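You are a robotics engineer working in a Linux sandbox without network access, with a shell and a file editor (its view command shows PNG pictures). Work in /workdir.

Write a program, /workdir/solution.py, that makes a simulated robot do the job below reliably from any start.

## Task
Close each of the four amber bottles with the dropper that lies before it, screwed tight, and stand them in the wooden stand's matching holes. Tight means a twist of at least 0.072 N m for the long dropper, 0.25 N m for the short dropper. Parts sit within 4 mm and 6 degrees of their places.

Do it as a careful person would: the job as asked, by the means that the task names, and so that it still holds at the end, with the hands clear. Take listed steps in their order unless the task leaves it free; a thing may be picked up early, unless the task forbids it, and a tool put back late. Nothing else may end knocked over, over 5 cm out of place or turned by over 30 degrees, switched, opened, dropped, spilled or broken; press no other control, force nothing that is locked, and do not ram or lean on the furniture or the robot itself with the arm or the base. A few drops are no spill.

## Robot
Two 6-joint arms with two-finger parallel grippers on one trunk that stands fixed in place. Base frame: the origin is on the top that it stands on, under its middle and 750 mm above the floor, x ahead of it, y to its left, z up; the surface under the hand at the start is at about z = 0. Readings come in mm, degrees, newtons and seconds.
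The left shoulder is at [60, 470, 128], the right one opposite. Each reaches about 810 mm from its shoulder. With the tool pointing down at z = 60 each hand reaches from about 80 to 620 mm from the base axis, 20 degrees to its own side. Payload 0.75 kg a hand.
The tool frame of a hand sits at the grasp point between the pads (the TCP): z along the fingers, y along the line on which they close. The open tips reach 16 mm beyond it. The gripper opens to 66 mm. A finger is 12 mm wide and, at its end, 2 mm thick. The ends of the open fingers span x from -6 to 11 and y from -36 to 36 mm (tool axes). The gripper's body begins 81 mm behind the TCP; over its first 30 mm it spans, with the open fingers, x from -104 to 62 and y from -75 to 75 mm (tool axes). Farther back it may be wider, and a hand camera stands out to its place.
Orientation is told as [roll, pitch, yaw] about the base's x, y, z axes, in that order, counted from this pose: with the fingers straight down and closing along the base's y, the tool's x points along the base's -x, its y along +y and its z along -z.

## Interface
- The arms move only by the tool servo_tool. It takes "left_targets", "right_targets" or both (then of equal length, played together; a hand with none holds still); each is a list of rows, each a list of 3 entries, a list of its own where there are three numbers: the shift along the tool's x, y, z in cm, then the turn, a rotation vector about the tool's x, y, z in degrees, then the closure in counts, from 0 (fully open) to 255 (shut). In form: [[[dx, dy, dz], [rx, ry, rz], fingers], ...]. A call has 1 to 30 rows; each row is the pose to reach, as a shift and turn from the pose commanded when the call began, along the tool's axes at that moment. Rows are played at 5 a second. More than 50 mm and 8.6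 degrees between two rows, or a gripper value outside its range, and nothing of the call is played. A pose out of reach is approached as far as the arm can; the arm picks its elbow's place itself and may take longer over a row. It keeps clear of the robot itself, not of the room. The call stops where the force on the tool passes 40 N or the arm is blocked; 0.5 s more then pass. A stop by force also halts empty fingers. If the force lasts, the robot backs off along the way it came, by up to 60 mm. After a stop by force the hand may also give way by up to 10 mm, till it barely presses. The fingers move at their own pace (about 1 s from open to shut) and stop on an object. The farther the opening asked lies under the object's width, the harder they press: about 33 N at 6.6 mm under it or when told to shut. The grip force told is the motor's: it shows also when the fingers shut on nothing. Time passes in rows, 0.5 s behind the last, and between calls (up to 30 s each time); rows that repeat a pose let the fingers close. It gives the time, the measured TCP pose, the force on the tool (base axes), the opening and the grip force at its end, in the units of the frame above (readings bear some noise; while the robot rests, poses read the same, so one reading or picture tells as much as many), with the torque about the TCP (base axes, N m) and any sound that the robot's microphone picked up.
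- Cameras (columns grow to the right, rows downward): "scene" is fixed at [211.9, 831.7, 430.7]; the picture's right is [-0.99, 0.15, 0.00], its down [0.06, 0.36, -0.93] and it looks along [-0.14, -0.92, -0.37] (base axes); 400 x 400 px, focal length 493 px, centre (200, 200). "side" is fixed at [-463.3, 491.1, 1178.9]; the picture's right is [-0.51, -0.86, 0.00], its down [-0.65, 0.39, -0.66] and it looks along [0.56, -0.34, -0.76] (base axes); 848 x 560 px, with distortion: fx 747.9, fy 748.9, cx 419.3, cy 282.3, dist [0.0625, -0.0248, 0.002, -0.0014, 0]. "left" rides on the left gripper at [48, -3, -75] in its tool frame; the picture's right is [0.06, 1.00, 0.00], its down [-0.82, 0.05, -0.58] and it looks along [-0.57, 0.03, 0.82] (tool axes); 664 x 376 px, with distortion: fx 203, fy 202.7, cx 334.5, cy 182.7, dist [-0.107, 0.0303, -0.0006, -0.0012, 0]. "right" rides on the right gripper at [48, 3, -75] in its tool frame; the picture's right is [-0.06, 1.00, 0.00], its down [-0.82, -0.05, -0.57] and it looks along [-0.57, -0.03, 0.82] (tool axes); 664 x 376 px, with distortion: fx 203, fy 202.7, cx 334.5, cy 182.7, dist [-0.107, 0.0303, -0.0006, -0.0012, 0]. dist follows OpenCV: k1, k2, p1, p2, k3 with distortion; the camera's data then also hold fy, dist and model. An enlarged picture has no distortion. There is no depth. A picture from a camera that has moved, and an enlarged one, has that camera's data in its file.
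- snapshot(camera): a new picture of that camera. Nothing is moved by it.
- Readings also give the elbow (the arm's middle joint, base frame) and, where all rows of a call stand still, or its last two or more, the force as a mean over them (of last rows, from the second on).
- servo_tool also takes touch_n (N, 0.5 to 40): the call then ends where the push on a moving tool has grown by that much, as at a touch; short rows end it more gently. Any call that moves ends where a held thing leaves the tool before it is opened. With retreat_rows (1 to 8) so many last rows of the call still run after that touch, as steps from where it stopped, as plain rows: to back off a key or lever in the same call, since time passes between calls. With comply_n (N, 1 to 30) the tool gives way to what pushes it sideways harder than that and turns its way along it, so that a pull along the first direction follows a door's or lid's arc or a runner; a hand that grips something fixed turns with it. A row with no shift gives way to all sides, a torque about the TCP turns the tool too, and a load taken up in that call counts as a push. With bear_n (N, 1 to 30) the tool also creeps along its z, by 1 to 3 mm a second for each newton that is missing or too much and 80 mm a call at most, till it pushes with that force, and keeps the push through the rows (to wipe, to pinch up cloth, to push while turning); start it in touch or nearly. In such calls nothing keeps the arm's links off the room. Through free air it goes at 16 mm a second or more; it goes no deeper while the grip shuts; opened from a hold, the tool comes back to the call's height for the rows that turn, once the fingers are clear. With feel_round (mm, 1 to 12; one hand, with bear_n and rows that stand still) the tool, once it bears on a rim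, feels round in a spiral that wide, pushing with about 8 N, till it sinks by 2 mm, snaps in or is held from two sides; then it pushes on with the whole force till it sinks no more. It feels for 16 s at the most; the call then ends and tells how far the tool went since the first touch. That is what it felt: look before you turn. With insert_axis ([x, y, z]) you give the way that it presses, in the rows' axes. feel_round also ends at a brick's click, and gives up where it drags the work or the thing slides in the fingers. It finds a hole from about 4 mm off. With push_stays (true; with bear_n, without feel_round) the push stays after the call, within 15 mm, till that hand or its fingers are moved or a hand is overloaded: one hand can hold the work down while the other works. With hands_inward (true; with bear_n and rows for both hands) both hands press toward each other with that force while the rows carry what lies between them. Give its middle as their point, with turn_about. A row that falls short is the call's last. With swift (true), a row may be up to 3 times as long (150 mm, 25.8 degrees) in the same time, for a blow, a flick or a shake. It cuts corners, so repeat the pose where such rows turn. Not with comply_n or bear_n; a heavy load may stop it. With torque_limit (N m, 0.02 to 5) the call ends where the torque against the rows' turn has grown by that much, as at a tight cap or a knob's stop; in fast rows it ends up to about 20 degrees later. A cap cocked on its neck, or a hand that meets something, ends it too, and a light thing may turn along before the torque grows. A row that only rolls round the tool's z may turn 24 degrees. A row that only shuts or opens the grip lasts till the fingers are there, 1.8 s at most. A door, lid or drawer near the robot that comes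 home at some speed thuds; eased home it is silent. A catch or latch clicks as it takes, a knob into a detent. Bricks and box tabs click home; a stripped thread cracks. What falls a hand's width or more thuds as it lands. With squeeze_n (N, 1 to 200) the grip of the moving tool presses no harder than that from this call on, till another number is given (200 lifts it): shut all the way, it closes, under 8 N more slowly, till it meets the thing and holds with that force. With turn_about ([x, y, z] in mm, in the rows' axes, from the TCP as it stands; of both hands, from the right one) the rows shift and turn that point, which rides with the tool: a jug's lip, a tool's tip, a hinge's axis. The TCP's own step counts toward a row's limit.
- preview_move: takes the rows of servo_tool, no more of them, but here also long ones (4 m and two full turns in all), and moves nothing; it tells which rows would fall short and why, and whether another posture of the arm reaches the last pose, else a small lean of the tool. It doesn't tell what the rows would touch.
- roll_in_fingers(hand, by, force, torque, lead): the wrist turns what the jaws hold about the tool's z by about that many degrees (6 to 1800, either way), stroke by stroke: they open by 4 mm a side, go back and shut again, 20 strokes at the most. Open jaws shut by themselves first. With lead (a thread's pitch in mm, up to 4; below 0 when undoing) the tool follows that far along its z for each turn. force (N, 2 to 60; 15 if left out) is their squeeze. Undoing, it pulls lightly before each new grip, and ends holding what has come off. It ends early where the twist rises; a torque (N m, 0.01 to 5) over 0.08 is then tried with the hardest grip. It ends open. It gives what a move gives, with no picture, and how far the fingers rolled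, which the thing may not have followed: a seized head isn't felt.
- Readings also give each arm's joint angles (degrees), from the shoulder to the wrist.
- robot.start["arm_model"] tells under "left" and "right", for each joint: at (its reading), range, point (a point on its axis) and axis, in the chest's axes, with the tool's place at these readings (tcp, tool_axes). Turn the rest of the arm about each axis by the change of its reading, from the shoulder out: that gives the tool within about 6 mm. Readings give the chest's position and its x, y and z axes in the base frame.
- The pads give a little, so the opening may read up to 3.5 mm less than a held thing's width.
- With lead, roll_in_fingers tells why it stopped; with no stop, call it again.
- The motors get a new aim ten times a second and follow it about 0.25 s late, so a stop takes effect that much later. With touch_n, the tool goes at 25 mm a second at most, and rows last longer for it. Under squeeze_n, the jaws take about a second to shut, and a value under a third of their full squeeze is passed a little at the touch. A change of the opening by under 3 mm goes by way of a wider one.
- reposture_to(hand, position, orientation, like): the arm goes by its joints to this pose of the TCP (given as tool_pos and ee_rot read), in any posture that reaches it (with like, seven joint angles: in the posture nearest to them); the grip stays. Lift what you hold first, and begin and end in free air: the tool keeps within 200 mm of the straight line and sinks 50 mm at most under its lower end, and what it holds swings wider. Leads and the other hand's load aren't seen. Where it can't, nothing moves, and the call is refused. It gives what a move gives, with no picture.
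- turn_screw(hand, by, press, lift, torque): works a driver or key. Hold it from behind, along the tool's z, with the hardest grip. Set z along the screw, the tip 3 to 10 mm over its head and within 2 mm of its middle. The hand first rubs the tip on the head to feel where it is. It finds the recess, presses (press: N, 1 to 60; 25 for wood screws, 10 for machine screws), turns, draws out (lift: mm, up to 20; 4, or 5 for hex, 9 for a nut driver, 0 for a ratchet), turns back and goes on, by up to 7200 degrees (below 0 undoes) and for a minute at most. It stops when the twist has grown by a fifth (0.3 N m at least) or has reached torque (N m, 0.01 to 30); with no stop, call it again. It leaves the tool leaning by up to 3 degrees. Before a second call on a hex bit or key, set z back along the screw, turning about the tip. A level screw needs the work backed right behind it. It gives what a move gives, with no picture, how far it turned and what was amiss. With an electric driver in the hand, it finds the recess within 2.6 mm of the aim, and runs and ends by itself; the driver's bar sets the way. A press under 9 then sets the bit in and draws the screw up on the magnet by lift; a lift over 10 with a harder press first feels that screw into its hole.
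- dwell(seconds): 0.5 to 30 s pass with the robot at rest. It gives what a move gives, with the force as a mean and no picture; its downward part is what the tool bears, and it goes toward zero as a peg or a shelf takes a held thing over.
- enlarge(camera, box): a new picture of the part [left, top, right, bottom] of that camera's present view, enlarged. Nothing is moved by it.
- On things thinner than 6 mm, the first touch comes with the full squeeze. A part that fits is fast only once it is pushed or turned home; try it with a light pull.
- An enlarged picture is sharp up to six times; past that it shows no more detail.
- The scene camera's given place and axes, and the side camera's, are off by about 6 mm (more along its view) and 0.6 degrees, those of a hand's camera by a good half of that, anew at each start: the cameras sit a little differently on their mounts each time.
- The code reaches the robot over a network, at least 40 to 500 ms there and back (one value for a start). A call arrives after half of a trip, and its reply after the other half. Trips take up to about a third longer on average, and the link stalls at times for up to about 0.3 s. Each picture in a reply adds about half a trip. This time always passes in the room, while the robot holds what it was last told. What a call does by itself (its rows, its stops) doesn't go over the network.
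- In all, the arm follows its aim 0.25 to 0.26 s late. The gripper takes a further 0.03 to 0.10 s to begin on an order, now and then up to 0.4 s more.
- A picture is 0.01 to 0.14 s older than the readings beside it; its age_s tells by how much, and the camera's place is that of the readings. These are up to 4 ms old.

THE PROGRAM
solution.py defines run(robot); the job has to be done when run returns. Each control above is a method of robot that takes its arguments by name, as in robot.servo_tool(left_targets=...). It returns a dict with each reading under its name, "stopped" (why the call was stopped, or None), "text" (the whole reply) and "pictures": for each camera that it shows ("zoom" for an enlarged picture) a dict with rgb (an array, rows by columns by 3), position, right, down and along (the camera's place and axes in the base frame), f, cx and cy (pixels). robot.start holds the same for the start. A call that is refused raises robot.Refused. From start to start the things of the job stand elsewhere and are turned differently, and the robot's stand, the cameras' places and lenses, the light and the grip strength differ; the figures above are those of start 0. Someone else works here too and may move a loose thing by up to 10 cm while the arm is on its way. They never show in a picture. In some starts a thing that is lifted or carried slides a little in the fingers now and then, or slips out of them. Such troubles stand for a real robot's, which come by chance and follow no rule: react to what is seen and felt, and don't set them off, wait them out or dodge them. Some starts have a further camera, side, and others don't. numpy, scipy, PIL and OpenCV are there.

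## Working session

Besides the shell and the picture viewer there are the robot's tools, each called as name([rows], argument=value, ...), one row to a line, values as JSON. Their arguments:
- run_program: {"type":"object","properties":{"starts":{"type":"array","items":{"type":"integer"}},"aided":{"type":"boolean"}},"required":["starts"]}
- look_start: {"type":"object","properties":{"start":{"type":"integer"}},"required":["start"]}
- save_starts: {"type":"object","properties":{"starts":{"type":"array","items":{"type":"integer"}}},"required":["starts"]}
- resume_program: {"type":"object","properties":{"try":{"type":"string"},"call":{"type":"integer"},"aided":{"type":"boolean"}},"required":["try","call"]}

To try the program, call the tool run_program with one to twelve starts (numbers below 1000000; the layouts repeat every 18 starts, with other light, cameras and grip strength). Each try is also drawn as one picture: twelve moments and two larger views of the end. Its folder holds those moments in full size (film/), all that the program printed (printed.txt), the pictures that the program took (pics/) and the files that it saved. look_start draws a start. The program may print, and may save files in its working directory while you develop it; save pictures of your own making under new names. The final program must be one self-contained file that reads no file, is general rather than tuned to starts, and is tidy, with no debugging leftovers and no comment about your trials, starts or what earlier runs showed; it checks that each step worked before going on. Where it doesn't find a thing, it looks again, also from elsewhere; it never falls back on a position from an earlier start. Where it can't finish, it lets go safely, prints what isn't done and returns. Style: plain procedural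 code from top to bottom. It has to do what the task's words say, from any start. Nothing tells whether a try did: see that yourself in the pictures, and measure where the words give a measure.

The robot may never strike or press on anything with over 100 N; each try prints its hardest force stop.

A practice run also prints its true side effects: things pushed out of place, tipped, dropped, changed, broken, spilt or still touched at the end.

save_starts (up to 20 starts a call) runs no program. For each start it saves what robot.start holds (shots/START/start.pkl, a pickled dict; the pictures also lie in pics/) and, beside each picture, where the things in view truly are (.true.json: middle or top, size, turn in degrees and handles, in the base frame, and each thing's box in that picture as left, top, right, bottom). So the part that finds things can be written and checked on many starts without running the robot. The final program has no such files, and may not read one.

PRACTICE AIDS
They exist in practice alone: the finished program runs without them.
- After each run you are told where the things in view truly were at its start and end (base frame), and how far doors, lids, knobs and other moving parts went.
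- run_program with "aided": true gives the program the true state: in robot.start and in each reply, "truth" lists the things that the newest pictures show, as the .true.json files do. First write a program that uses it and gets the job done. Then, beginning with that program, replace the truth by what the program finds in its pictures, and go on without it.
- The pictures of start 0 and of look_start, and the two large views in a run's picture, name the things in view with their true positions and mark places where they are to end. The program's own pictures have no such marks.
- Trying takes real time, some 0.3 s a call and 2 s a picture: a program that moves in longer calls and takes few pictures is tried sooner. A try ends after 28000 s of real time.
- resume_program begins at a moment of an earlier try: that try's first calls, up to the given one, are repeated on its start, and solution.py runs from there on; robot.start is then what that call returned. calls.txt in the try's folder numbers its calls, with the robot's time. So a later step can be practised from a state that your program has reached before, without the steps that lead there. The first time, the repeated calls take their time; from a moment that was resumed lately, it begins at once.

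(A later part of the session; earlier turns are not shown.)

run_program(starts=[500,501,502,503,504,505,506,507,508,509,510,511])

```text
start 500: the program ran to its end; ended at 1178 s after 791 calls; force stops 0; side effects: none; picture: runs/026_start500/film.png
truly, at the start (base frame, mm): large dropper bottle middle [256.0, 440.0, 56.0], turned -116.0 degrees; slim dropper bottle middle [361.0, 2.0, 29.0], turned -122.0 degrees; squat dropper bottle middle [335.0, -59.0, 28.0], turned -51.0 degrees; squat dropper bottle middle [148.0, -60.0, 28.0], turned 157.0 degrees; long dropper middle [229.0, 363.0, 8.0], turned -123.0 degrees; short dropper middle [226.0, 217.0, 10.0], turned -109.0 degrees; short dropper middle [316.0, 121.0, 10.0], turned -106.0 degrees; short dropper middle [255.0, -60.0, 10.0], turned -83.0 degrees; deodorant cap middle [459.0, 58.0, 100.0], turned -94.0 degrees; perfume cap middle [463.0, 234.0, 159.0], turned -82.0 degrees; roll-on deodorant middle [459.0, 58.0, 57.0], turned -94.0 degrees; swivel mirror middle [546.0, 219.0, 239.0], turned to 124.1 degrees (shut 0.0, open 180.0); perfume bottle middle [463.0, 234.0, 111.0], turned -82.0 degrees; organiser lid middle [493.0, 218.0, 121.0], turned to -0.0 degrees (shut 0.0, open 67.0); organiser top drawer middle [496.0, 219.0, 80.0], slid to 0.0 (shut 0.0, open 140.0); make-up organiser middle [505.0, 218.0, 129.0], turned -90.0 degrees
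truly, at the end (base frame, mm): large dropper bottle middle [349.0, -237.0, 62.0], turned -171.0 degrees; slim dropper bottle middle [349.0, -288.0, 35.0], turned -153.0 degrees; squat dropper bottle middle [350.0, -338.0, 34.0], turned -63.0 degrees; squat dropper bottle middle [349.0, -388.0, 34.0], turned 170.0 degrees; long dropper middle [349.0, -237.0, 79.0], turned -57.0 degrees; short dropper middle [349.0, -288.0, 52.0], turned -42.0 degrees; short dropper middle [350.0, -338.0, 51.0], turned -46.0 degrees; short dropper middle [349.0, -388.0, 51.0], turned 132.0 degrees; glass stirring rod middle [215.0, -450.0, 3.0], turned -82.0 degrees; small beaker middle [350.0, -500.0, 34.0], turned -60.0 degrees; oil pump middle [511.0, -470.0, 183.0], slid to -0.0 (shut 0.0, open 15.0); wooden bottle stand middle [349.0, -311.0, 12.0], turned -90.0 degrees; perfume cap middle [463.0, 234.0, 159.0], turned -82.0 degrees; perfume bottle middle [463.0, 234.0, 111.0], turned -82.0 degrees; organiser lid middle [493.0, 218.0, 121.0], turned to -0.0 degrees (shut 0.0, open 67.0); jojoba pump bottle middle [525.0, -470.0, 80.0], turned -90.0 degrees
truly, parts that move: swivel mirror turns from 0 (shut) to 180 (open) degrees: 124.1 at the start, 124.1 to 124.1 on the way, 124.1 at the end; organiser lid turns from 0 (shut) to 67 (open) degrees: -0 at the start, -0 to -0 on the way, -0 at the end; organiser top drawer slides from 0 (shut) to 140 (open) mm: 0 at the start, 0 to 0 on the way, 0 at the end; oil pump slides from 0 (shut) to 15 (open) mm: -0 at the start, -0 to -0 on the way, -0 at the end; organiser bottom drawer slides from 0 (shut) to 140 (open) mm: 0 at the start, 0 to 0 on the way, 0 at the end

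start 501: the program ran to its end; ended at 1267 s after 763 calls; force stops 0; side effects: none; picture: runs/026_start501/film.png
truly, at the start (base frame, mm): large dropper bottle middle [222.0, 493.0, 56.0], turned -74.0 degrees; slim dropper bottle middle [148.0, 63.0, 29.0], turned -100.0 degrees; squat dropper bottle middle [252.0, 264.0, 28.0], turned 36.0 degrees; squat dropper bottle middle [288.0, 5.0, 28.0], turned -29.0 degrees; long dropper middle [275.0, 397.0, 8.0], turned -103.0 degrees; short dropper middle [207.0, 172.0, 10.0], turned -85.0 degrees; short dropper middle [353.0, 156.0, 10.0], turned -107.0 degrees; short dropper middle [364.0, -8.0, 10.0], turned -121.0 degrees; oil pump middle [562.0, -470.0, 183.0], slid to -0.0 (shut 0.0, open 15.0); small beaker middle [400.0, -500.0, 34.0], turned -60.0 degrees; jojoba pump bottle middle [575.0, -470.0, 80.0], turned -90.0 degrees; glass stirring rod middle [265.0, -450.0, 3.0], turned -82.0 degrees; wooden bottle stand middle [400.0, -310.0, 12.0], turned -90.0 degrees; small funnel middle [498.0, -603.0, 25.0], turned -50.0 degrees; large beaker middle [590.0, -635.0, 48.0], turned 110.0 degrees; kitchen scale middle [315.0, -690.0, 9.0], turned -90.0 degrees
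truly, at the end (base frame, mm): large dropper bottle middle [401.0, -236.0, 62.0], turned -141.0 degrees; slim dropper bottle middle [401.0, -288.0, 35.0], turned -82.0 degrees; squat dropper bottle middle [401.0, -337.0, 34.0], turned 28.0 degrees; squat dropper bottle middle [400.0, -388.0, 34.0], turned 0.0 degrees; long dropper middle [401.0, -236.0, 79.0], turned -56.0 degrees; short dropper middle [401.0, -288.0, 52.0], turned -44.0 degrees; short dropper middle [401.0, -337.0, 52.0], turned -48.0 degrees; short dropper middle [400.0, -388.0, 51.0], turned 143.0 degrees; glass stirring rod middle [265.0, -450.0, 3.0], turned -82.0 degrees; small beaker middle [400.0, -500.0, 34.0], turned -60.0 degrees; wooden bottle stand middle [401.0, -310.0, 12.0], turned -90.0 degrees; perfume cap middle [513.0, 234.0, 159.0], turned -82.0 degrees; oil pump middle [562.0, -470.0, 183.0], slid to -0.0 (shut 0.0, open 15.0); perfume bottle middle [513.0, 234.0, 111.0], turned -82.0 degrees; organiser lid middle [543.0, 218.0, 121.0], turned to -0.0 degrees (shut 0.0, open 67.0); jojoba pump bottle middle [575.0, -470.0, 80.0], turned -90.0 degrees
truly, parts that move: oil pump slides from 0 (shut) to 15 (open) mm: -0 at the start, -0 to -0 on the way, -0 at the end; organiser lid turns from 0 (shut) to 67 (open) degrees: -0 at the start, -0 to -0 on the way, -0 at the end; swivel mirror turns from 0 (shut) to 180 (open) degrees: 124.1 at the start, 124.1 to 124.1 on the way, 124.1 at the end; organiser top drawer slides from 0 (shut) to 140 (open) mm: 0 at the start, 0 to 0 on the way, 0 at the end; organiser bottom drawer slides from 0 (shut) to 140 (open) mm: 0 at the start, 0 to 0 on the way, 0 at the end

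start 502: the program ran to its end; ended at 1439 s after 730 calls; force stops 0; side effects: none; picture: runs/026_start502/film.png
truly, at the start (base frame, mm): large dropper bottle middle [198.0, 280.0, 56.0], turned -141.0 degrees; slim dropper bottle middle [297.0, 55.0, 29.0], turned -173.0 degrees; squat dropper bottle middle [303.0, -120.0, 28.0], turned -140.0 degrees; squat dropper bottle middle [110.0, 38.0, 28.0], turned 25.0 degrees; long dropper middle [235.0, 379.0, 8.0], turned -74.0 degrees; short dropper middle [392.0, 241.0, 10.0], turned -128.0 degrees; short dropper middle [198.0, 48.0, 10.0], turned -86.0 degrees; short dropper middle [250.0, -22.0, 10.0], turned -74.0 degrees; deodorant cap middle [509.0, 58.0, 100.0], turned -94.0 degrees; roll-on deodorant middle [509.0, 58.0, 57.0], turned -94.0 degrees; perfume cap middle [513.0, 234.0, 159.0], turned -82.0 degrees; perfume bottle middle [513.0, 234.0, 111.0], turned -82.0 degrees; organiser lid middle [543.0, 218.0, 121.0], turned to -0.0 degrees (shut 0.0, open 67.0); swivel mirror middle [596.0, 219.0, 239.0], turned to 124.1 degrees (shut 0.0, open 180.0); wooden bottle stand middle [400.0, -310.0, 12.0], turned -90.0 degrees; organiser top drawer middle [546.0, 219.0, 80.0], slid to 0.0 (shut 0.0, open 140.0)
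truly, at the end (base frame, mm): large dropper bottle middle [401.0, -234.0, 62.0], turned -156.0 degrees; slim dropper bottle middle [401.0, -288.0, 35.0], turned 179.0 degrees; squat dropper bottle middle [401.0, -388.0, 34.0], turned -107.0 degrees; squat dropper bottle middle [402.0, -336.0, 34.0], turned 44.0 degrees; long dropper middle [401.0, -234.0, 79.0], turned -65.0 degrees; short dropper middle [401.0, -288.0, 52.0], turned -58.0 degrees; short dropper middle [402.0, -336.0, 51.0], turned 124.0 degrees; short dropper middle [401.0, -388.0, 51.0], turned 139.0 degrees; glass stirring rod middle [265.0, -450.0, 3.0], turned -82.0 degrees; small beaker middle [400.0, -500.0, 34.0], turned -60.0 degrees; wooden bottle stand middle [401.0, -310.0, 12.0], turned -90.0 degrees; perfume cap middle [513.0, 234.0, 159.0], turned -82.0 degrees; oil pump middle [561.0, -470.0, 183.0], slid to -0.0 (shut 0.0, open 15.0); perfume bottle middle [513.0, 234.0, 111.0], turned -82.0 degrees; organiser lid middle [543.0, 218.0, 121.0], turned to -0.0 degrees (shut 0.0, open 67.0); swivel mirror middle [596.0, 219.0, 239.0], turned to 124.1 degrees (shut 0.0, open 180.0)
truly, parts that move: organiser lid turns from 0 (shut) to 67 (open) degrees: -0 at the start, -0 to -0 on the way, -0 at the end; swivel mirror turns from 0 (shut) to 180 (open) degrees: 124.1 at the start, 124.1 to 124.1 on the way, 124.1 at the end; organiser top drawer slides from 0 (shut) to 140 (open) mm: 0 at the start, 0 to 0 on the way, 0 at the end; oil pump slides from 0 (shut) to 15 (open) mm: -0 at the start, -0 to -0 on the way, -0 at the end; organiser bottom drawer slides from 0 (shut) to 140 (open) mm: 0 at the start, 0 to 0 on the way, 0 at the end; kitchen scale tare button slides from 0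 (shut) to 2 (open) mm: -0 at the start, -0 to -0 on the way, -0 at the end

start 503: the program ran to its end; ended at 1065 s after 698 calls; force stops 0; side effects: none; picture: runs/026_start503/film.png
truly, at the start (base frame, mm): large dropper bottle middle [421.0, 425.0, 56.0], turned -7.0 degrees; slim dropper bottle middle [207.0, 220.0, 29.0], turned -132.0 degrees; squat dropper bottle middle [88.0, -46.0, 28.0], turned 63.0 degrees; squat dropper bottle middle [311.0, -41.0, 28.0], turned -4.0 degrees; long dropper middle [298.0, 366.0, 8.0], turned -112.0 degrees; short dropper middle [307.0, 201.0, 10.0], turned -132.0 degrees; short dropper middle [161.0, 55.0, 10.0], turned -82.0 degrees; short dropper middle [262.0, 36.0, 10.0], turned -134.0 degrees; deodorant cap middle [459.0, 8.0, 100.0], turned -94.0 degrees; roll-on deodorant middle [459.0, 8.0, 57.0], turned -94.0 degrees; perfume cap middle [463.0, 184.0, 159.0], turned -82.0 degrees; perfume bottle middle [463.0, 184.0, 111.0], turned -82.0 degrees; swivel mirror middle [546.0, 169.0, 239.0], turned to 124.1 degrees (shut 0.0, open 180.0); organiser lid middle [493.0, 168.0, 121.0], turned to -0.0 degrees (shut 0.0, open 67.0); organiser top drawer middle [496.0, 169.0, 80.0], slid to 0.0 (shut 0.0, open 140.0); make-up organiser middle [505.0, 168.0, 129.0], turned -90.0 degrees
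truly, at the end (base frame, mm): large dropper bottle middle [353.0, -282.0, 62.0], turned -60.0 degrees; slim dropper bottle middle [352.0, -334.0, 35.0], turned -129.0 degrees; squat dropper bottle middle [352.0, -384.0, 34.0], turned 82.0 degrees; squat dropper bottle middle [351.0, -433.0, 34.0], turned 26.0 degrees; long dropper middle [353.0, -282.0, 79.0], turned -54.0 degrees; short dropper middle [352.0, -334.0, 52.0], turned -41.0 degrees; short dropper middle [352.0, -384.0, 52.0], turned 137.0 degrees; short dropper middle [351.0, -433.0, 51.0], turned 129.0 degrees; wooden bottle stand middle [351.0, -357.0, 12.0], turned -90.0 degrees; glass stirring rod middle [215.0, -500.0, 3.0], turned -82.0 degrees; small beaker middle [350.0, -550.0, 34.0], turned -60.0 degrees; oil pump middle [511.0, -520.0, 183.0], slid to -0.0 (shut 0.0, open 15.0); perfume cap middle [463.0, 184.0, 159.0], turned -82.0 degrees; perfume bottle middle [463.0, 184.0, 111.0], turned -82.0 degrees; jojoba pump bottle middle [525.0, -520.0, 80.0], turned -90.0 degrees; organiser lid middle [493.0, 168.0, 121.0], turned to -0.0 degrees (shut 0.0, open 67.0)
truly, parts that move: swivel mirror turns from 0 (shut) to 180 (open) degrees: 124.1 at the start, 124.1 to 124.1 on the way, 124.1 at the end; organiser lid turns from 0 (shut) to 67 (open) degrees: -0 at the start, -0 to -0 on the way, -0 at the end; organiser top drawer slides from 0 (shut) to 140 (open) mm: 0 at the start, 0 to 0 on the way, 0 at the end; oil pump slides from 0 (shut) to 15 (open) mm: -0 at the start, -0 to -0 on the way, -0 at the end; organiser bottom drawer slides from 0 (shut) to 140 (open) mm: 0 at the start, 0 to 0 on the way, 0 at the end
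Trouble: the squat bottle is not where it was.

start 504: the program ran to its end; ended at 1717 s after 944 calls; force stops 0; side effects: none; picture: runs/026_start504/film.png
truly, at the start (base frame, mm): large dropper bottle middle [65.0, 204.0, 56.0], turned -177.0 degrees; slim dropper bottle middle [284.0, 280.0, 29.0], turned -142.0 degrees; squat dropper bottle middle [217.0, 357.0, 28.0], turned -135.0 degrees; squat dropper bottle middle [132.0, 9.0, 28.0], turned 111.0 degrees; long dropper middle [172.0, 251.0, 8.0], turned -80.0 degrees; short dropper middle [193.0, 118.0, 10.0], turned -137.0 degrees; short dropper middle [294.0, 105.0, 10.0], turned -108.0 degrees; short dropper middle [183.0, -111.0, 10.0], turned -111.0 degrees; deodorant cap middle [459.0, 8.0, 100.0], turned -94.0 degrees; perfume cap middle [463.0, 184.0, 159.0], turned -82.0 degrees; roll-on deodorant middle [459.0, 8.0, 57.0], turned -94.0 degrees; perfume bottle middle [463.0, 184.0, 111.0], turned -82.0 degrees; organiser lid middle [493.0, 168.0, 121.0], turned to -0.0 degrees (shut 0.0, open 67.0); swivel mirror middle [546.0, 169.0, 239.0], turned to 124.1 degrees (shut 0.0, open 180.0); organiser top drawer middle [496.0, 169.0, 80.0], slid to 0.0 (shut 0.0, open 140.0); make-up organiser middle [505.0, 168.0, 129.0], turned -90.0 degrees
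truly, at the end (base frame, mm): large dropper bottle middle [352.0, -283.0, 62.0], turned -131.0 degrees; slim dropper bottle middle [353.0, -335.0, 35.0], turned -40.0 degrees; squat dropper bottle middle [353.0, -385.0, 34.0], turned -144.0 degrees; squat dropper bottle middle [354.0, -435.0, 34.0], turned 113.0 degrees; long dropper middle [352.0, -283.0, 79.0], turned -39.0 degrees; short dropper middle [353.0, -335.0, 52.0], turned -27.0 degrees; short dropper middle [353.0, -385.0, 52.0], turned -30.0 degrees; short dropper middle [354.0, -435.0, 51.0], turned 131.0 degrees; wooden bottle stand middle [352.0, -359.0, 12.0], turned -90.0 degrees; glass stirring rod middle [215.0, -500.0, 3.0], turned -82.0 degrees; small beaker middle [350.0, -550.0, 34.0], turned -60.0 degrees; oil pump middle [511.0, -520.0, 183.0], slid to -0.0 (shut 0.0, open 15.0); perfume cap middle [463.0, 184.0, 159.0], turned -82.0 degrees; perfume bottle middle [463.0, 184.0, 111.0], turned -82.0 degrees; jojoba pump bottle middle [525.0, -520.0, 80.0], turned -90.0 degrees; organiser lid middle [493.0, 168.0, 121.0], turned to -0.0 degrees (shut 0.0, open 67.0)
truly, parts that move: organiser lid turns from 0 (shut) to 67 (open) degrees: -0 at the start, -0 to -0 on the way, -0 at the end; swivel mirror turns from 0 (shut) to 180 (open) degrees: 124.1 at the start, 124.1 to 124.1 on the way, 124.1 at the end; organiser top drawer slides from 0 (shut) to 140 (open) mm: 0 at the start, 0 to 0 on the way, 0 at the end; oil pump slides from 0 (shut) to 15 (open) mm: -0 at the start, -0 to -0 on the way, -0 at the end; organiser bottom drawer slides from 0 (shut) to 140 (open) mm: 0 at the start, 0 to 0 on the way, 0 at the end
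Trouble: the collar does not go over the neck.
Trouble: the collar does not go over the neck.

start 505: the program ran to its end; ended at 1270 s after 736 calls; force stops 0; side effects: none; picture: runs/026_start505/film.png
truly, at the start (base frame, mm): large dropper bottle middle [98.0, 310.0, 56.0], turned -158.0 degrees; slim dropper bottle middle [266.0, 245.0, 29.0], turned 87.0 degrees; squat dropper bottle middle [406.0, 10.0, 28.0], turned 168.0 degrees; squat dropper bottle middle [245.0, -72.0, 28.0], turned 147.0 degrees; long dropper middle [220.0, 323.0, 8.0], turned -116.0 degrees; short dropper middle [380.0, 272.0, 10.0], turned -136.0 degrees; short dropper middle [362.0, 186.0, 10.0], turned -106.0 degrees; short dropper middle [284.0, -4.0, 10.0], turned -106.0 degrees; perfume cap middle [513.0, 284.0, 159.0], turned -82.0 degrees; perfume bottle middle [513.0, 284.0, 111.0], turned -82.0 degrees; deodorant cap middle [509.0, 108.0, 100.0], turned -94.0 degrees; swivel mirror middle [596.0, 269.0, 239.0], turned to 124.1 degrees (shut 0.0, open 180.0); organiser lid middle [543.0, 268.0, 121.0], turned to -0.0 degrees (shut 0.0, open 67.0); roll-on deodorant middle [509.0, 108.0, 57.0], turned -94.0 degrees; organiser top drawer middle [546.0, 269.0, 80.0], slid to 0.0 (shut 0.0, open 140.0); make-up organiser middle [555.0, 268.0, 129.0], turned -90.0 degrees
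truly, at the end (base frame, mm): large dropper bottle middle [400.0, -185.0, 62.0], turned -151.0 degrees; slim dropper bottle middle [401.0, -237.0, 35.0], turned 64.0 degrees; squat dropper bottle middle [401.0, -287.0, 34.0], turned 136.0 degrees; squat dropper bottle middle [401.0, -336.0, 34.0], turned 172.0 degrees; long dropper middle [400.0, -185.0, 79.0], turned -64.0 degrees; short dropper middle [401.0, -237.0, 52.0], turned -47.0 degrees; short dropper middle [401.0, -287.0, 51.0], turned -63.0 degrees; short dropper middle [401.0, -336.0, 51.0], turned 136.0 degrees; glass stirring rod middle [265.0, -400.0, 3.0], turned -82.0 degrees; small beaker middle [400.0, -450.0, 34.0], turned -60.0 degrees; perfume cap middle [513.0, 284.0, 159.0], turned -82.0 degrees; wooden bottle stand middle [400.0, -260.0, 12.0], turned -90.0 degrees; oil pump middle [561.0, -420.0, 183.0], slid to -0.0 (shut 0.0, open 15.0); perfume bottle middle [513.0, 284.0, 111.0], turned -82.0 degrees; organiser lid middle [543.0, 268.0, 121.0], turned to -0.0 degrees (shut 0.0, open 67.0); kitchen scale middle [315.0, -640.0, 9.0], turned -90.0 degrees
truly, parts that move: swivel mirror turns from 0 (shut) to 180 (open) degrees: 124.1 at the start, 124.1 to 124.1 on the way, 124.1 at the end; organiser lid turns from 0 (shut) to 67 (open) degrees: -0 at the start, -0 to -0 on the way, -0 at the end; organiser top drawer slides from 0 (shut) to 140 (open) mm: 0 at the start, 0 to 0 on the way, 0 at the end; oil pump slides from 0 (shut) to 15 (open) mm: -0 at the start, -0 to -0 on the way, -0 at the end; kitchen scale tare button slides from 0 (shut) to 2 (open) mm: -0 at the start, -0 to -0 on the way, -0 at the end; organiser bottom drawer slides from 0 (shut) to 140 (open) mm: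 0 at the start, 0 to 0 on the way, 0 at the end

start 506: the program ran to its end; ended at 1072 s after 712 calls; force stops 0; side effects: none; picture: runs/026_start506/film.png
truly, at the start (base frame, mm): large dropper bottle middle [186.0, 357.0, 56.0], turned -68.0 degrees; slim dropper bottle middle [332.0, 443.0, 29.0], turned 111.0 degrees; squat dropper bottle middle [177.0, -15.0, 28.0], turned -178.0 degrees; squat dropper bottle middle [385.0, -140.0, 28.0], turned -145.0 degrees; long dropper middle [280.0, 299.0, 8.0], turned -85.0 degrees; short dropper middle [305.0, 228.0, 10.0], turned -127.0 degrees; short dropper middle [253.0, 114.0, 10.0], turned -106.0 degrees; short dropper middle [341.0, -64.0, 10.0], turned -127.0 degrees; deodorant cap middle [459.0, 8.0, 100.0], turned -94.0 degrees; perfume cap middle [463.0, 184.0, 159.0], turned -82.0 degrees; roll-on deodorant middle [459.0, 8.0, 57.0], turned -94.0 degrees; swivel mirror middle [546.0, 169.0, 239.0], turned to 124.1 degrees (shut 0.0, open 180.0); perfume bottle middle [463.0, 184.0, 111.0], turned -82.0 degrees; organiser lid middle [493.0, 168.0, 121.0], turned to -0.0 degrees (shut 0.0, open 67.0); organiser top drawer middle [496.0, 169.0, 80.0], slid to 0.0 (shut 0.0, open 140.0); make-up organiser middle [505.0, 168.0, 129.0], turned -90.0 degrees
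truly, at the end (base frame, mm): large dropper bottle middle [350.0, -283.0, 62.0], turned -73.0 degrees; slim dropper bottle middle [351.0, -336.0, 35.0], turned -156.0 degrees; squat dropper bottle middle [350.0, -386.0, 34.0], turned -154.0 degrees; squat dropper bottle middle [351.0, -436.0, 34.0], turned -58.0 degrees; long dropper middle [350.0, -283.0, 79.0], turned -40.0 degrees; short dropper middle [351.0, -336.0, 52.0], turned -23.0 degrees; short dropper middle [350.0, -386.0, 52.0], turned -41.0 degrees; short dropper middle [351.0, -436.0, 51.0], turned 131.0 degrees; wooden bottle stand middle [351.0, -359.0, 12.0], turned -90.0 degrees; glass stirring rod middle [215.0, -500.0, 3.0], turned -82.0 degrees; small beaker middle [350.0, -550.0, 34.0], turned -60.0 degrees; oil pump middle [511.0, -520.0, 183.0], slid to -0.0 (shut 0.0, open 15.0); perfume cap middle [463.0, 184.0, 159.0], turned -82.0 degrees; perfume bottle middle [463.0, 184.0, 111.0], turned -82.0 degrees; jojoba pump bottle middle [525.0, -520.0, 80.0], turned -90.0 degrees; organiser lid middle [493.0, 168.0, 121.0], turned to -0.0 degrees (shut 0.0, open 67.0)
truly, parts that move: swivel mirror turns from 0 (shut) to 180 (open) degrees: 124.1 at the start, 124.1 to 124.1 on the way, 124.1 at the end; organiser lid turns from 0 (shut) to 67 (open) degrees: -0 at the start, -0 to -0 on the way, -0 at the end; organiser top drawer slides from 0 (shut) to 140 (open) mm: 0 at the start, 0 to 0 on the way, 0 at the end; oil pump slides from 0 (shut) to 15 (open) mm: -0 at the start, -0 to -0 on the way, -0 at the end; organiser bottom drawer slides from 0 (shut) to 140 (open) mm: 0 at the start, 0 to 0 on the way, 0 at the end

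start 507: the program ran to its end; ended at 1329 s after 787 calls; force stops 0; side effects: none; picture: runs/026_start507/film.png
truly, at the start (base frame, mm): large dropper bottle middle [279.0, 344.0, 56.0], turned 165.0 degrees; slim dropper bottle middle [272.0, 188.0, 29.0], turned 80.0 degrees; squat dropper bottle middle [272.0, 111.0, 28.0], turned 48.0 degrees; squat dropper bottle middle [228.0, -56.0, 28.0], turned -111.0 degrees; long dropper middle [221.0, 271.0, 8.0], turned -101.0 degrees; short dropper middle [366.0, 243.0, 10.0], turned -104.0 degrees; short dropper middle [235.0, 110.0, 10.0], turned -115.0 degrees; short dropper middle [284.0, -100.0, 10.0], turned -130.0 degrees; deodorant cap middle [509.0, 8.0, 100.0], turned -94.0 degrees; perfume cap middle [513.0, 184.0, 159.0], turned -82.0 degrees; roll-on deodorant middle [509.0, 8.0, 57.0], turned -94.0 degrees; perfume bottle middle [513.0, 184.0, 111.0], turned -82.0 degrees; swivel mirror middle [596.0, 169.0, 239.0], turned to 124.1 degrees (shut 0.0, open 180.0); organiser lid middle [543.0, 168.0, 121.0], turned to -0.0 degrees (shut 0.0, open 67.0); organiser top drawer middle [546.0, 169.0, 80.0], slid to 0.0 (shut 0.0, open 140.0); organiser bottom drawer middle [545.0, 169.0, 23.0], slid to 0.0 (shut 0.0, open 140.0)
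truly, at the end (base frame, mm): large dropper bottle middle [400.0, -284.0, 62.0], turned 131.0 degrees; slim dropper bottle middle [400.0, -336.0, 35.0], turned 72.0 degrees; squat dropper bottle middle [401.0, -387.0, 34.0], turned 48.0 degrees; squat dropper bottle middle [401.0, -437.0, 34.0], turned -94.0 degrees; long dropper middle [400.0, -284.0, 79.0], turned -59.0 degrees; short dropper middle [400.0, -336.0, 52.0], turned -46.0 degrees; short dropper middle [401.0, -387.0, 52.0], turned -40.0 degrees; short dropper middle [401.0, -437.0, 51.0], turned 129.0 degrees; glass stirring rod middle [265.0, -500.0, 3.0], turned -82.0 degrees; wooden bottle stand middle [400.0, -360.0, 12.0], turned -90.0 degrees; small beaker middle [400.0, -550.0, 34.0], turned -60.0 degrees; oil pump middle [561.0, -520.0, 183.0], slid to -0.0 (shut 0.0, open 15.0); perfume cap middle [513.0, 184.0, 159.0], turned -82.0 degrees; perfume bottle middle [513.0, 184.0, 111.0], turned -82.0 degrees; jojoba pump bottle middle [575.0, -520.0, 80.0], turned -90.0 degrees; organiser lid middle [543.0, 168.0, 121.0], turned to -0.0 degrees (shut 0.0, open 67.0)
truly, parts that move: swivel mirror turns from 0 (shut) to 180 (open) degrees: 124.1 at the start, 124.1 to 124.1 on the way, 124.1 at the end; organiser lid turns from 0 (shut) to 67 (open) degrees: -0 at the start, -0 to -0 on the way, -0 at the end; organiser top drawer slides from 0 (shut) to 140 (open) mm: 0 at the start, 0 to 0 on the way, 0 at the end; organiser bottom drawer slides from 0 (shut) to 140 (open) mm: 0 at the start, 0 to 0 on the way, 0 at the end; oil pump slides from 0 (shut) to 15 (open) mm: -0 at the start, -0 to -0 on the way, -0 at the end

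start 508: the program ran to its end; ended at 1454 s after 777 calls; force stops 0; side effects: none; picture: runs/026_start508/film.png
truly, at the start (base frame, mm): large dropper bottle middle [179.0, 351.0, 56.0], turned 41.0 degrees; slim dropper bottle middle [189.0, 127.0, 29.0], turned -69.0 degrees; squat dropper bottle middle [203.0, -61.0, 28.0], turned -29.0 degrees; squat dropper bottle middle [293.0, -106.0, 28.0], turned -40.0 degrees; long dropper middle [134.0, 300.0, 8.0], turned -135.0 degrees; short dropper middle [281.0, 212.0, 10.0], turned -112.0 degrees; short dropper middle [270.0, 108.0, 10.0], turned -113.0 degrees; short dropper middle [376.0, -92.0, 10.0], turned -87.0 degrees; deodorant cap middle [459.0, 8.0, 100.0], turned -94.0 degrees; roll-on deodorant middle [459.0, 8.0, 57.0], turned -94.0 degrees; perfume cap middle [463.0, 184.0, 159.0], turned -82.0 degrees; organiser lid middle [493.0, 168.0, 121.0], turned to -0.0 degrees (shut 0.0, open 67.0); perfume bottle middle [463.0, 184.0, 111.0], turned -82.0 degrees; swivel mirror middle [546.0, 169.0, 239.0], turned to 124.1 degrees (shut 0.0, open 180.0); organiser top drawer middle [496.0, 169.0, 80.0], slid to 0.0 (shut 0.0, open 140.0); make-up organiser middle [505.0, 168.0, 129.0], turned -90.0 degrees
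truly, at the end (base frame, mm): large dropper bottle middle [350.0, -285.0, 62.0], turned 43.0 degrees; slim dropper bottle middle [350.0, -338.0, 35.0], turned -61.0 degrees; squat dropper bottle middle [351.0, -388.0, 34.0], turned -7.0 degrees; squat dropper bottle middle [351.0, -438.0, 34.0], turned -6.0 degrees; long dropper middle [350.0, -285.0, 79.0], turned -26.0 degrees; short dropper middle [350.0, -338.0, 52.0], turned -47.0 degrees; short dropper middle [351.0, -388.0, 52.0], turned -49.0 degrees; short dropper middle [351.0, -438.0, 51.0], turned 139.0 degrees; wooden bottle stand middle [350.0, -360.0, 12.0], turned -90.0 degrees; glass stirring rod middle [215.0, -500.0, 3.0], turned -82.0 degrees; small beaker middle [350.0, -550.0, 34.0], turned -60.0 degrees; oil pump middle [511.0, -520.0, 183.0], slid to -0.0 (shut 0.0, open 15.0); perfume cap middle [463.0, 184.0, 159.0], turned -82.0 degrees; perfume bottle middle [463.0, 184.0, 111.0], turned -82.0 degrees; organiser lid middle [493.0, 168.0, 121.0], turned to -0.0 degrees (shut 0.0, open 67.0); jojoba pump bottle middle [525.0, -520.0, 80.0], turned -90.0 degrees
truly, parts that move: organiser lid turns from 0 (shut) to 67 (open) degrees: -0 at the start, -0 to -0 on the way, -0 at the end; swivel mirror turns from 0 (shut) to 180 (open) degrees: 124.1 at the start, 124.1 to 124.1 on the way, 124.1 at the end; organiser top drawer slides from 0 (shut) to 140 (open) mm: 0 at the start, 0 to 0 on the way, 0 at the end; oil pump slides from 0 (shut) to 15 (open) mm: -0 at the start, -0 to -0 on the way, -0 at the end; organiser bottom drawer slides from 0 (shut) to 140 (open) mm: 0 at the start, 0 to 0 on the way, 0 at the end

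start 509: the program ran to its end; ended at 1272 s after 704 calls; force stops 0; side effects: none; picture: runs/026_start509/film.png
truly, at the start (base frame, mm): large dropper bottle middle [272.0, 415.0, 56.0], turned -14.0 degrees; slim dropper bottle middle [96.0, 198.0, 29.0], turned -99.0 degrees; squat dropper bottle middle [352.0, 62.0, 28.0], turned -83.0 degrees; squat dropper bottle middle [101.0, 59.0, 28.0], turned 48.0 degrees; long dropper middle [267.0, 348.0, 8.0], turned -114.0 degrees; short dropper middle [226.0, 205.0, 10.0], turned -99.0 degrees; short dropper middle [271.0, 93.0, 10.0], turned -116.0 degrees; short dropper middle [169.0, -104.0, 10.0], turned -103.0 degrees; oil pump middle [512.0, -520.0, 183.0], slid to -0.0 (shut 0.0, open 15.0); jojoba pump bottle middle [525.0, -520.0, 80.0], turned -90.0 degrees; small beaker middle [350.0, -550.0, 34.0], turned -60.0 degrees; wooden bottle stand middle [350.0, -360.0, 12.0], turned -90.0 degrees; small funnel middle [448.0, -653.0, 25.0], turned -50.0 degrees; perfume cap middle [463.0, 184.0, 159.0], turned -82.0 degrees; glass stirring rod middle [215.0, -500.0, 3.0], turned -82.0 degrees; perfume bottle middle [463.0, 184.0, 111.0], turned -82.0 degrees
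truly, at the end (base frame, mm): large dropper bottle middle [352.0, -284.0, 62.0], turned -58.0 degrees; slim dropper bottle middle [352.0, -336.0, 35.0], turned -75.0 degrees; squat dropper bottle middle [352.0, -386.0, 34.0], turned -101.0 degrees; squat dropper bottle middle [353.0, -436.0, 34.0], turned 36.0 degrees; long dropper middle [352.0, -284.0, 79.0], turned -55.0 degrees; short dropper middle [352.0, -336.0, 52.0], turned -45.0 degrees; short dropper middle [352.0, -386.0, 51.0], turned -54.0 degrees; short dropper middle [353.0, -436.0, 51.0], turned 125.0 degrees; wooden bottle stand middle [351.0, -359.0, 12.0], turned -90.0 degrees; glass stirring rod middle [215.0, -500.0, 3.0], turned -82.0 degrees; small beaker middle [350.0, -550.0, 34.0], turned -60.0 degrees; oil pump middle [512.0, -520.0, 183.0], slid to -0.0 (shut 0.0, open 15.0); perfume cap middle [463.0, 184.0, 159.0], turned -82.0 degrees; perfume bottle middle [463.0, 184.0, 111.0], turned -82.0 degrees; jojoba pump bottle middle [525.0, -520.0, 80.0], turned -90.0 degrees; organiser lid middle [493.0, 168.0, 121.0], turned to -0.0 degrees (shut 0.0, open 67.0)
truly, parts that move: oil pump slides from 0 (shut) to 15 (open) mm: -0 at the start, -0 to -0 on the way, -0 at the end; organiser lid turns from 0 (shut) to 67 (open) degrees: -0 at the start, -0 to -0 on the way, -0 at the end; swivel mirror turns from 0 (shut) to 180 (open) degrees: 124.1 at the start, 124.1 to 124.1 on the way, 124.1 at the end; organiser top drawer slides from 0 (shut) to 140 (open) mm: 0 at the start, 0 to 0 on the way, 0 at the end; organiser bottom drawer slides from 0 (shut) to 140 (open) mm: 0 at the start, 0 to 0 on the way, 0 at the end

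start 510: the program ran to its end; ended at 1523 s after 868 calls; force stops 0; side effects: none; picture: runs/026_start510/film.png
truly, at the start (base frame, mm): large dropper bottle middle [196.0, 395.0, 56.0], turned -168.0 degrees; slim dropper bottle middle [277.0, 443.0, 29.0], turned 1.0 degrees; squat dropper bottle middle [164.0, -18.0, 28.0], turned 63.0 degrees; squat dropper bottle middle [152.0, 49.0, 28.0], turned 165.0 degrees; long dropper middle [227.0, 334.0, 8.0], turned -87.0 degrees; short dropper middle [224.0, 240.0, 10.0], turned -129.0 degrees; short dropper middle [237.0, 92.0, 10.0], turned -105.0 degrees; short dropper middle [195.0, -100.0, 10.0], turned -110.0 degrees; oil pump middle [462.0, -520.0, 183.0], slid to -0.0 (shut 0.0, open 15.0); jojoba pump bottle middle [475.0, -520.0, 80.0], turned -90.0 degrees; small beaker middle [300.0, -550.0, 34.0], turned -60.0 degrees; wooden bottle stand middle [300.0, -360.0, 12.0], turned -90.0 degrees; perfume cap middle [413.0, 184.0, 159.0], turned -82.0 degrees; small funnel middle [398.0, -653.0, 25.0], turned -50.0 degrees; swivel mirror middle [496.0, 169.0, 239.0], turned to 124.1 degrees (shut 0.0, open 180.0); perfume bottle middle [413.0, 184.0, 111.0], turned -82.0 degrees
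truly, at the end (base frame, mm): large dropper bottle middle [298.0, -285.0, 62.0], turned 179.0 degrees; slim dropper bottle middle [300.0, -338.0, 35.0], turned 15.0 degrees; squat dropper bottle middle [299.0, -437.0, 34.0], turned 78.0 degrees; squat dropper bottle middle [300.0, -387.0, 34.0], turned -171.0 degrees; long dropper middle [298.0, -285.0, 79.0], turned -37.0 degrees; short dropper middle [300.0, -338.0, 52.0], turned -16.0 degrees; short dropper middle [300.0, -387.0, 51.0], turned -37.0 degrees; short dropper middle [299.0, -437.0, 51.0], turned 134.0 degrees; oil pump middle [462.0, -520.0, 183.0], slid to -0.0 (shut 0.0, open 15.0); wooden bottle stand middle [300.0, -360.0, 12.0], turned -90.0 degrees; small beaker middle [300.0, -550.0, 34.0], turned -60.0 degrees; glass stirring rod middle [165.0, -500.0, 3.0], turned -82.0 degrees; perfume cap middle [413.0, 184.0, 159.0], turned -82.0 degrees; perfume bottle middle [413.0, 184.0, 111.0], turned -82.0 degrees; jojoba pump bottle middle [475.0, -520.0, 80.0], turned -90.0 degrees; organiser lid middle [443.0, 168.0, 121.0], turned to -0.0 degrees (shut 0.0, open 67.0)
truly, parts that move: oil pump slides from 0 (shut) to 15 (open) mm: -0 at the start, -0 to -0 on the way, -0 at the end; swivel mirror turns from 0 (shut) to 180 (open) degrees: 124.1 at the start, 124.1 to 124.1 on the way, 124.1 at the end; organiser lid turns from 0 (shut) to 67 (open) degrees: -0 at the start, -0 to -0 on the way, -0 at the end; organiser top drawer slides from 0 (shut) to 140 (open) mm: 0 at the start, 0 to 0 on the way, 0 at the end; organiser bottom drawer slides from 0 (shut) to 140 (open) mm: 0 at the start, 0 to 0 on the way, 0 at the end
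Trouble: the collar does not go over the neck.
Trouble: the squat bottle is not where it was.

start 511: the program ran to its end; ended at 1177 s after 720 calls; force stops 0; side effects: none; picture: runs/026_start511/film.png
truly, at the start (base frame, mm): large dropper bottle middle [166.0, 202.0, 56.0], turned -106.0 degrees; slim dropper bottle middle [237.0, 418.0, 29.0], turned 116.0 degrees; squat dropper bottle middle [419.0, 273.0, 28.0], turned -12.0 degrees; squat dropper bottle middle [195.0, 6.0, 28.0], turned 72.0 degrees; long dropper middle [238.0, 315.0, 8.0], turned -89.0 degrees; short dropper middle [320.0, 248.0, 10.0], turned -121.0 degrees; short dropper middle [325.0, 168.0, 10.0], turned -119.0 degrees; short dropper middle [300.0, 11.0, 10.0], turned -71.0 degrees; oil pump middle [562.0, -470.0, 183.0], slid to -0.0 (shut 0.0, open 15.0); small beaker middle [400.0, -500.0, 34.0], turned -60.0 degrees; perfume cap middle [513.0, 234.0, 159.0], turned -82.0 degrees; perfume bottle middle [513.0, 234.0, 111.0], turned -82.0 degrees; jojoba pump bottle middle [575.0, -470.0, 80.0], turned -90.0 degrees; organiser lid middle [543.0, 218.0, 121.0], turned to -0.0 degrees (shut 0.0, open 67.0); glass stirring rod middle [265.0, -450.0, 3.0], turned -82.0 degrees; swivel mirror middle [596.0, 219.0, 239.0], turned to 124.1 degrees (shut 0.0, open 180.0)
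truly, at the end (base frame, mm): large dropper bottle middle [403.0, -234.0, 62.0], turned -109.0 degrees; slim dropper bottle middle [403.0, -286.0, 35.0], turned 64.0 degrees; squat dropper bottle middle [402.0, -337.0, 34.0], turned -67.0 degrees; squat dropper bottle middle [403.0, -386.0, 34.0], turned 86.0 degrees; long dropper middle [403.0, -234.0, 79.0], turned -65.0 degrees; short dropper middle [403.0, -286.0, 52.0], turned -53.0 degrees; short dropper middle [402.0, -337.0, 51.0], turned -63.0 degrees; short dropper middle [403.0, -386.0, 51.0], turned 133.0 degrees; glass stirring rod middle [265.0, -450.0, 3.0], turned -82.0 degrees; small beaker middle [400.0, -500.0, 34.0], turned -60.0 degrees; wooden bottle stand middle [402.0, -309.0, 12.0], turned -90.0 degrees; perfume cap middle [513.0, 234.0, 159.0], turned -82.0 degrees; oil pump middle [562.0, -470.0, 183.0], slid to -0.0 (shut 0.0, open 15.0); perfume bottle middle [513.0, 234.0, 111.0], turned -82.0 degrees; organiser lid middle [543.0, 218.0, 121.0], turned to -0.0 degrees (shut 0.0, open 67.0); jojoba pump bottle middle [575.0, -470.0, 80.0], turned -90.0 degrees
truly, parts that move: oil pump slides from 0 (shut) to 15 (open) mm: -0 at the start, -0 to -0 on the way, -0 at the end; organiser lid turns from 0 (shut) to 67 (open) degrees: -0 at the start, -0 to -0 on the way, -0 at the end; swivel mirror turns from 0 (shut) to 180 (open) degrees: 124.1 at the start, 124.1 to 124.1 on the way, 124.1 at the end; organiser top drawer slides from 0 (shut) to 140 (open) mm: 0 at the start, 0 to 0 on the way, 0 at the end; organiser bottom drawer slides from 0 (shut) to 140 (open) mm: 0 at the start, 0 to 0 on the way, 0 at the end
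```

```bash
cd /workdir; cat dev/finalpics.py; ls runs/026_start504 runs/026_start504/film; ls runs/026_start504/pics | wc -l; sed -n 1,5p runs/026_start504/calls.txt; cat runs/026_start504/printed.txt
```

```text
# finalpics.py RUN [from to] : list wide pictures of a FINAL run, or montage of a range -> pics/m1.png
import sys,glob,json,cv2,numpy as np
run=sys.argv[1]; F=sorted(glob.glob(f'/workdir/runs/{run}/pics/*_zoom.png'))
if len(sys.argv)<3:
    for i,f in enumerate(F):
        j=json.load(open(f[:-3]+'json')); im=cv2.imread(f)
        if i>22 and j['f']<400: print(i,f[-12:],im.shape,round(j['f']),np.round(j['position']))
else:
    T=[]
    for i in range(int(sys.argv[2]),int(sys.argv[3])):
        im=cv2.imread(F[i]); s=250/max(im.shape[:2]); im=cv2.resize((255*(im/255.)**.6).astype('uint8'),None,fx=s,fy=s,interpolation=cv2.INTER_AREA)
        t=np.zeros((250,250,3),'uint8'); t[:im.shape[0],:im.shape[1]]=im; cv2.putText(t,f'{i} {F[i][-12:-9]}',(3,14),0,.5,(0,255,255)); T.append(t)
    while len(T)%5: T.append(T[0]*0)
    cv2.imwrite('/workdir/pics/m1.png',np.vstack([np.hstack(T[i:i+5]) for i in range(0,len(T),5)]))
runs/026_start504:
calls.txt
film
film.png
pics
printed.txt
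solution.py

runs/026_start504/film:
00_0s.png
01_63s.png
02_108s.png
03_184s.png
04_290s.png
05_405s.png
06_619s.png
07_805s.png
08_992s.png
09_1222s.png
10_1431s.png
11_1717s.png
274
1 2.1 s servo_tool
2 6.7 s servo_tool
3 9.2 s servo_tool
4 9.6 s enlarge
5 13.5 s servo_tool
Trouble: the collar does not go over the neck.
Trouble: the collar does not go over the neck.
```

View /workdir/runs/026_start504/film.png

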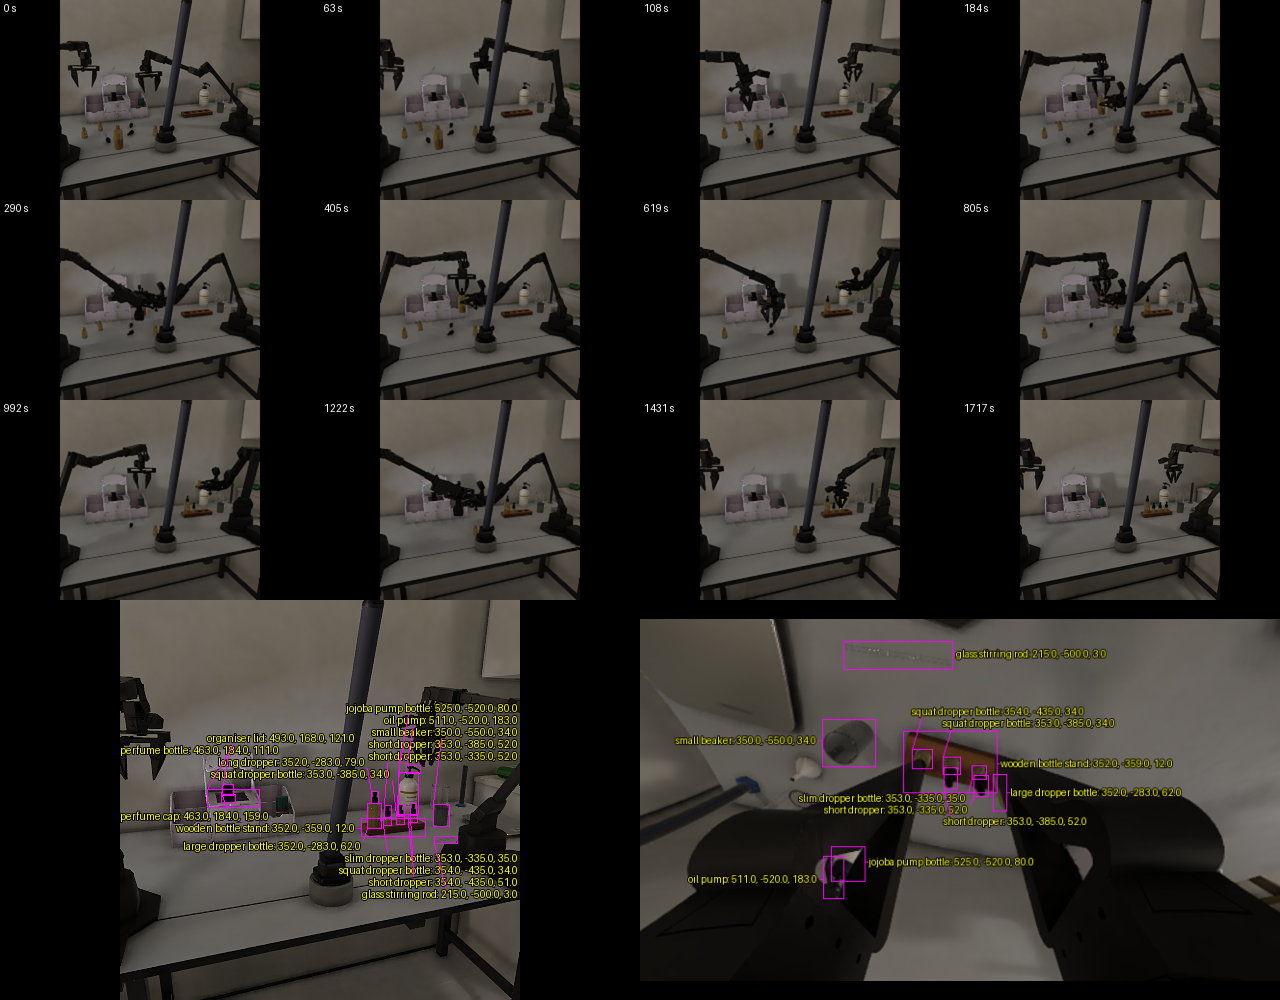

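```bash
cd /workdir; python3 - <<'EOF'
import re
for r in ('026_start504','026_start510'):
    L=[l.split() for l in open(f'runs/{r}/calls.txt')]
    # long runs of servo_tool without a picture = pecks or strokes
    n=0;k=0;out=[]
    for l in L:
        if l[3]=='enlarge':
            if n>=25: out.append((k,n,l[1]))
            n=0;k+=1
        elif l[3]=='servo_tool': n+=1
    print(r,out)
EOF
```

```text
026_start504 [(46, 56, '338.9'), (75, 64, '766.3'), (96, 59, '1138.2'), (102, 64, '1265.0')]
026_start510 [(48, 58, '337.8'), (54, 43, '423.2'), (103, 29, '1037.7'), (125, 28, '1395.3')]
```

```bash
cd /workdir; python3 - <<'EOF'
import glob,json,cv2,numpy as np
T=[]
for run,idx in (('026_start504',[42,43,44,45,72,73,74,93,94,95,99,100,101,105,106,107]),('026_start510',[45,46,47,51,52,53])):
    F=sorted(glob.glob(f'runs/{run}/pics/*_zoom.png'))
    for i in idx:
        im=cv2.imread(F[i]); s=260/max(im.shape[:2]); im=cv2.resize((255*(im/255.)**.55).astype('uint8'),None,fx=s,fy=s,interpolation=cv2.INTER_AREA)
        t=np.zeros((260,260,3),'uint8'); t[:im.shape[0],:im.shape[1]]=im; cv2.putText(t,f'{run[-3:]} {i}',(3,14),0,.5,(0,255,255)); T.append(t)
while len(T)%6: T.append(T[0]*0)
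cv2.imwrite('pics/m1.png',np.vstack([np.hstack(T[i:i+6]) for i in range(0,len(T),6)]))
EOF
```

```text
(no output)
```

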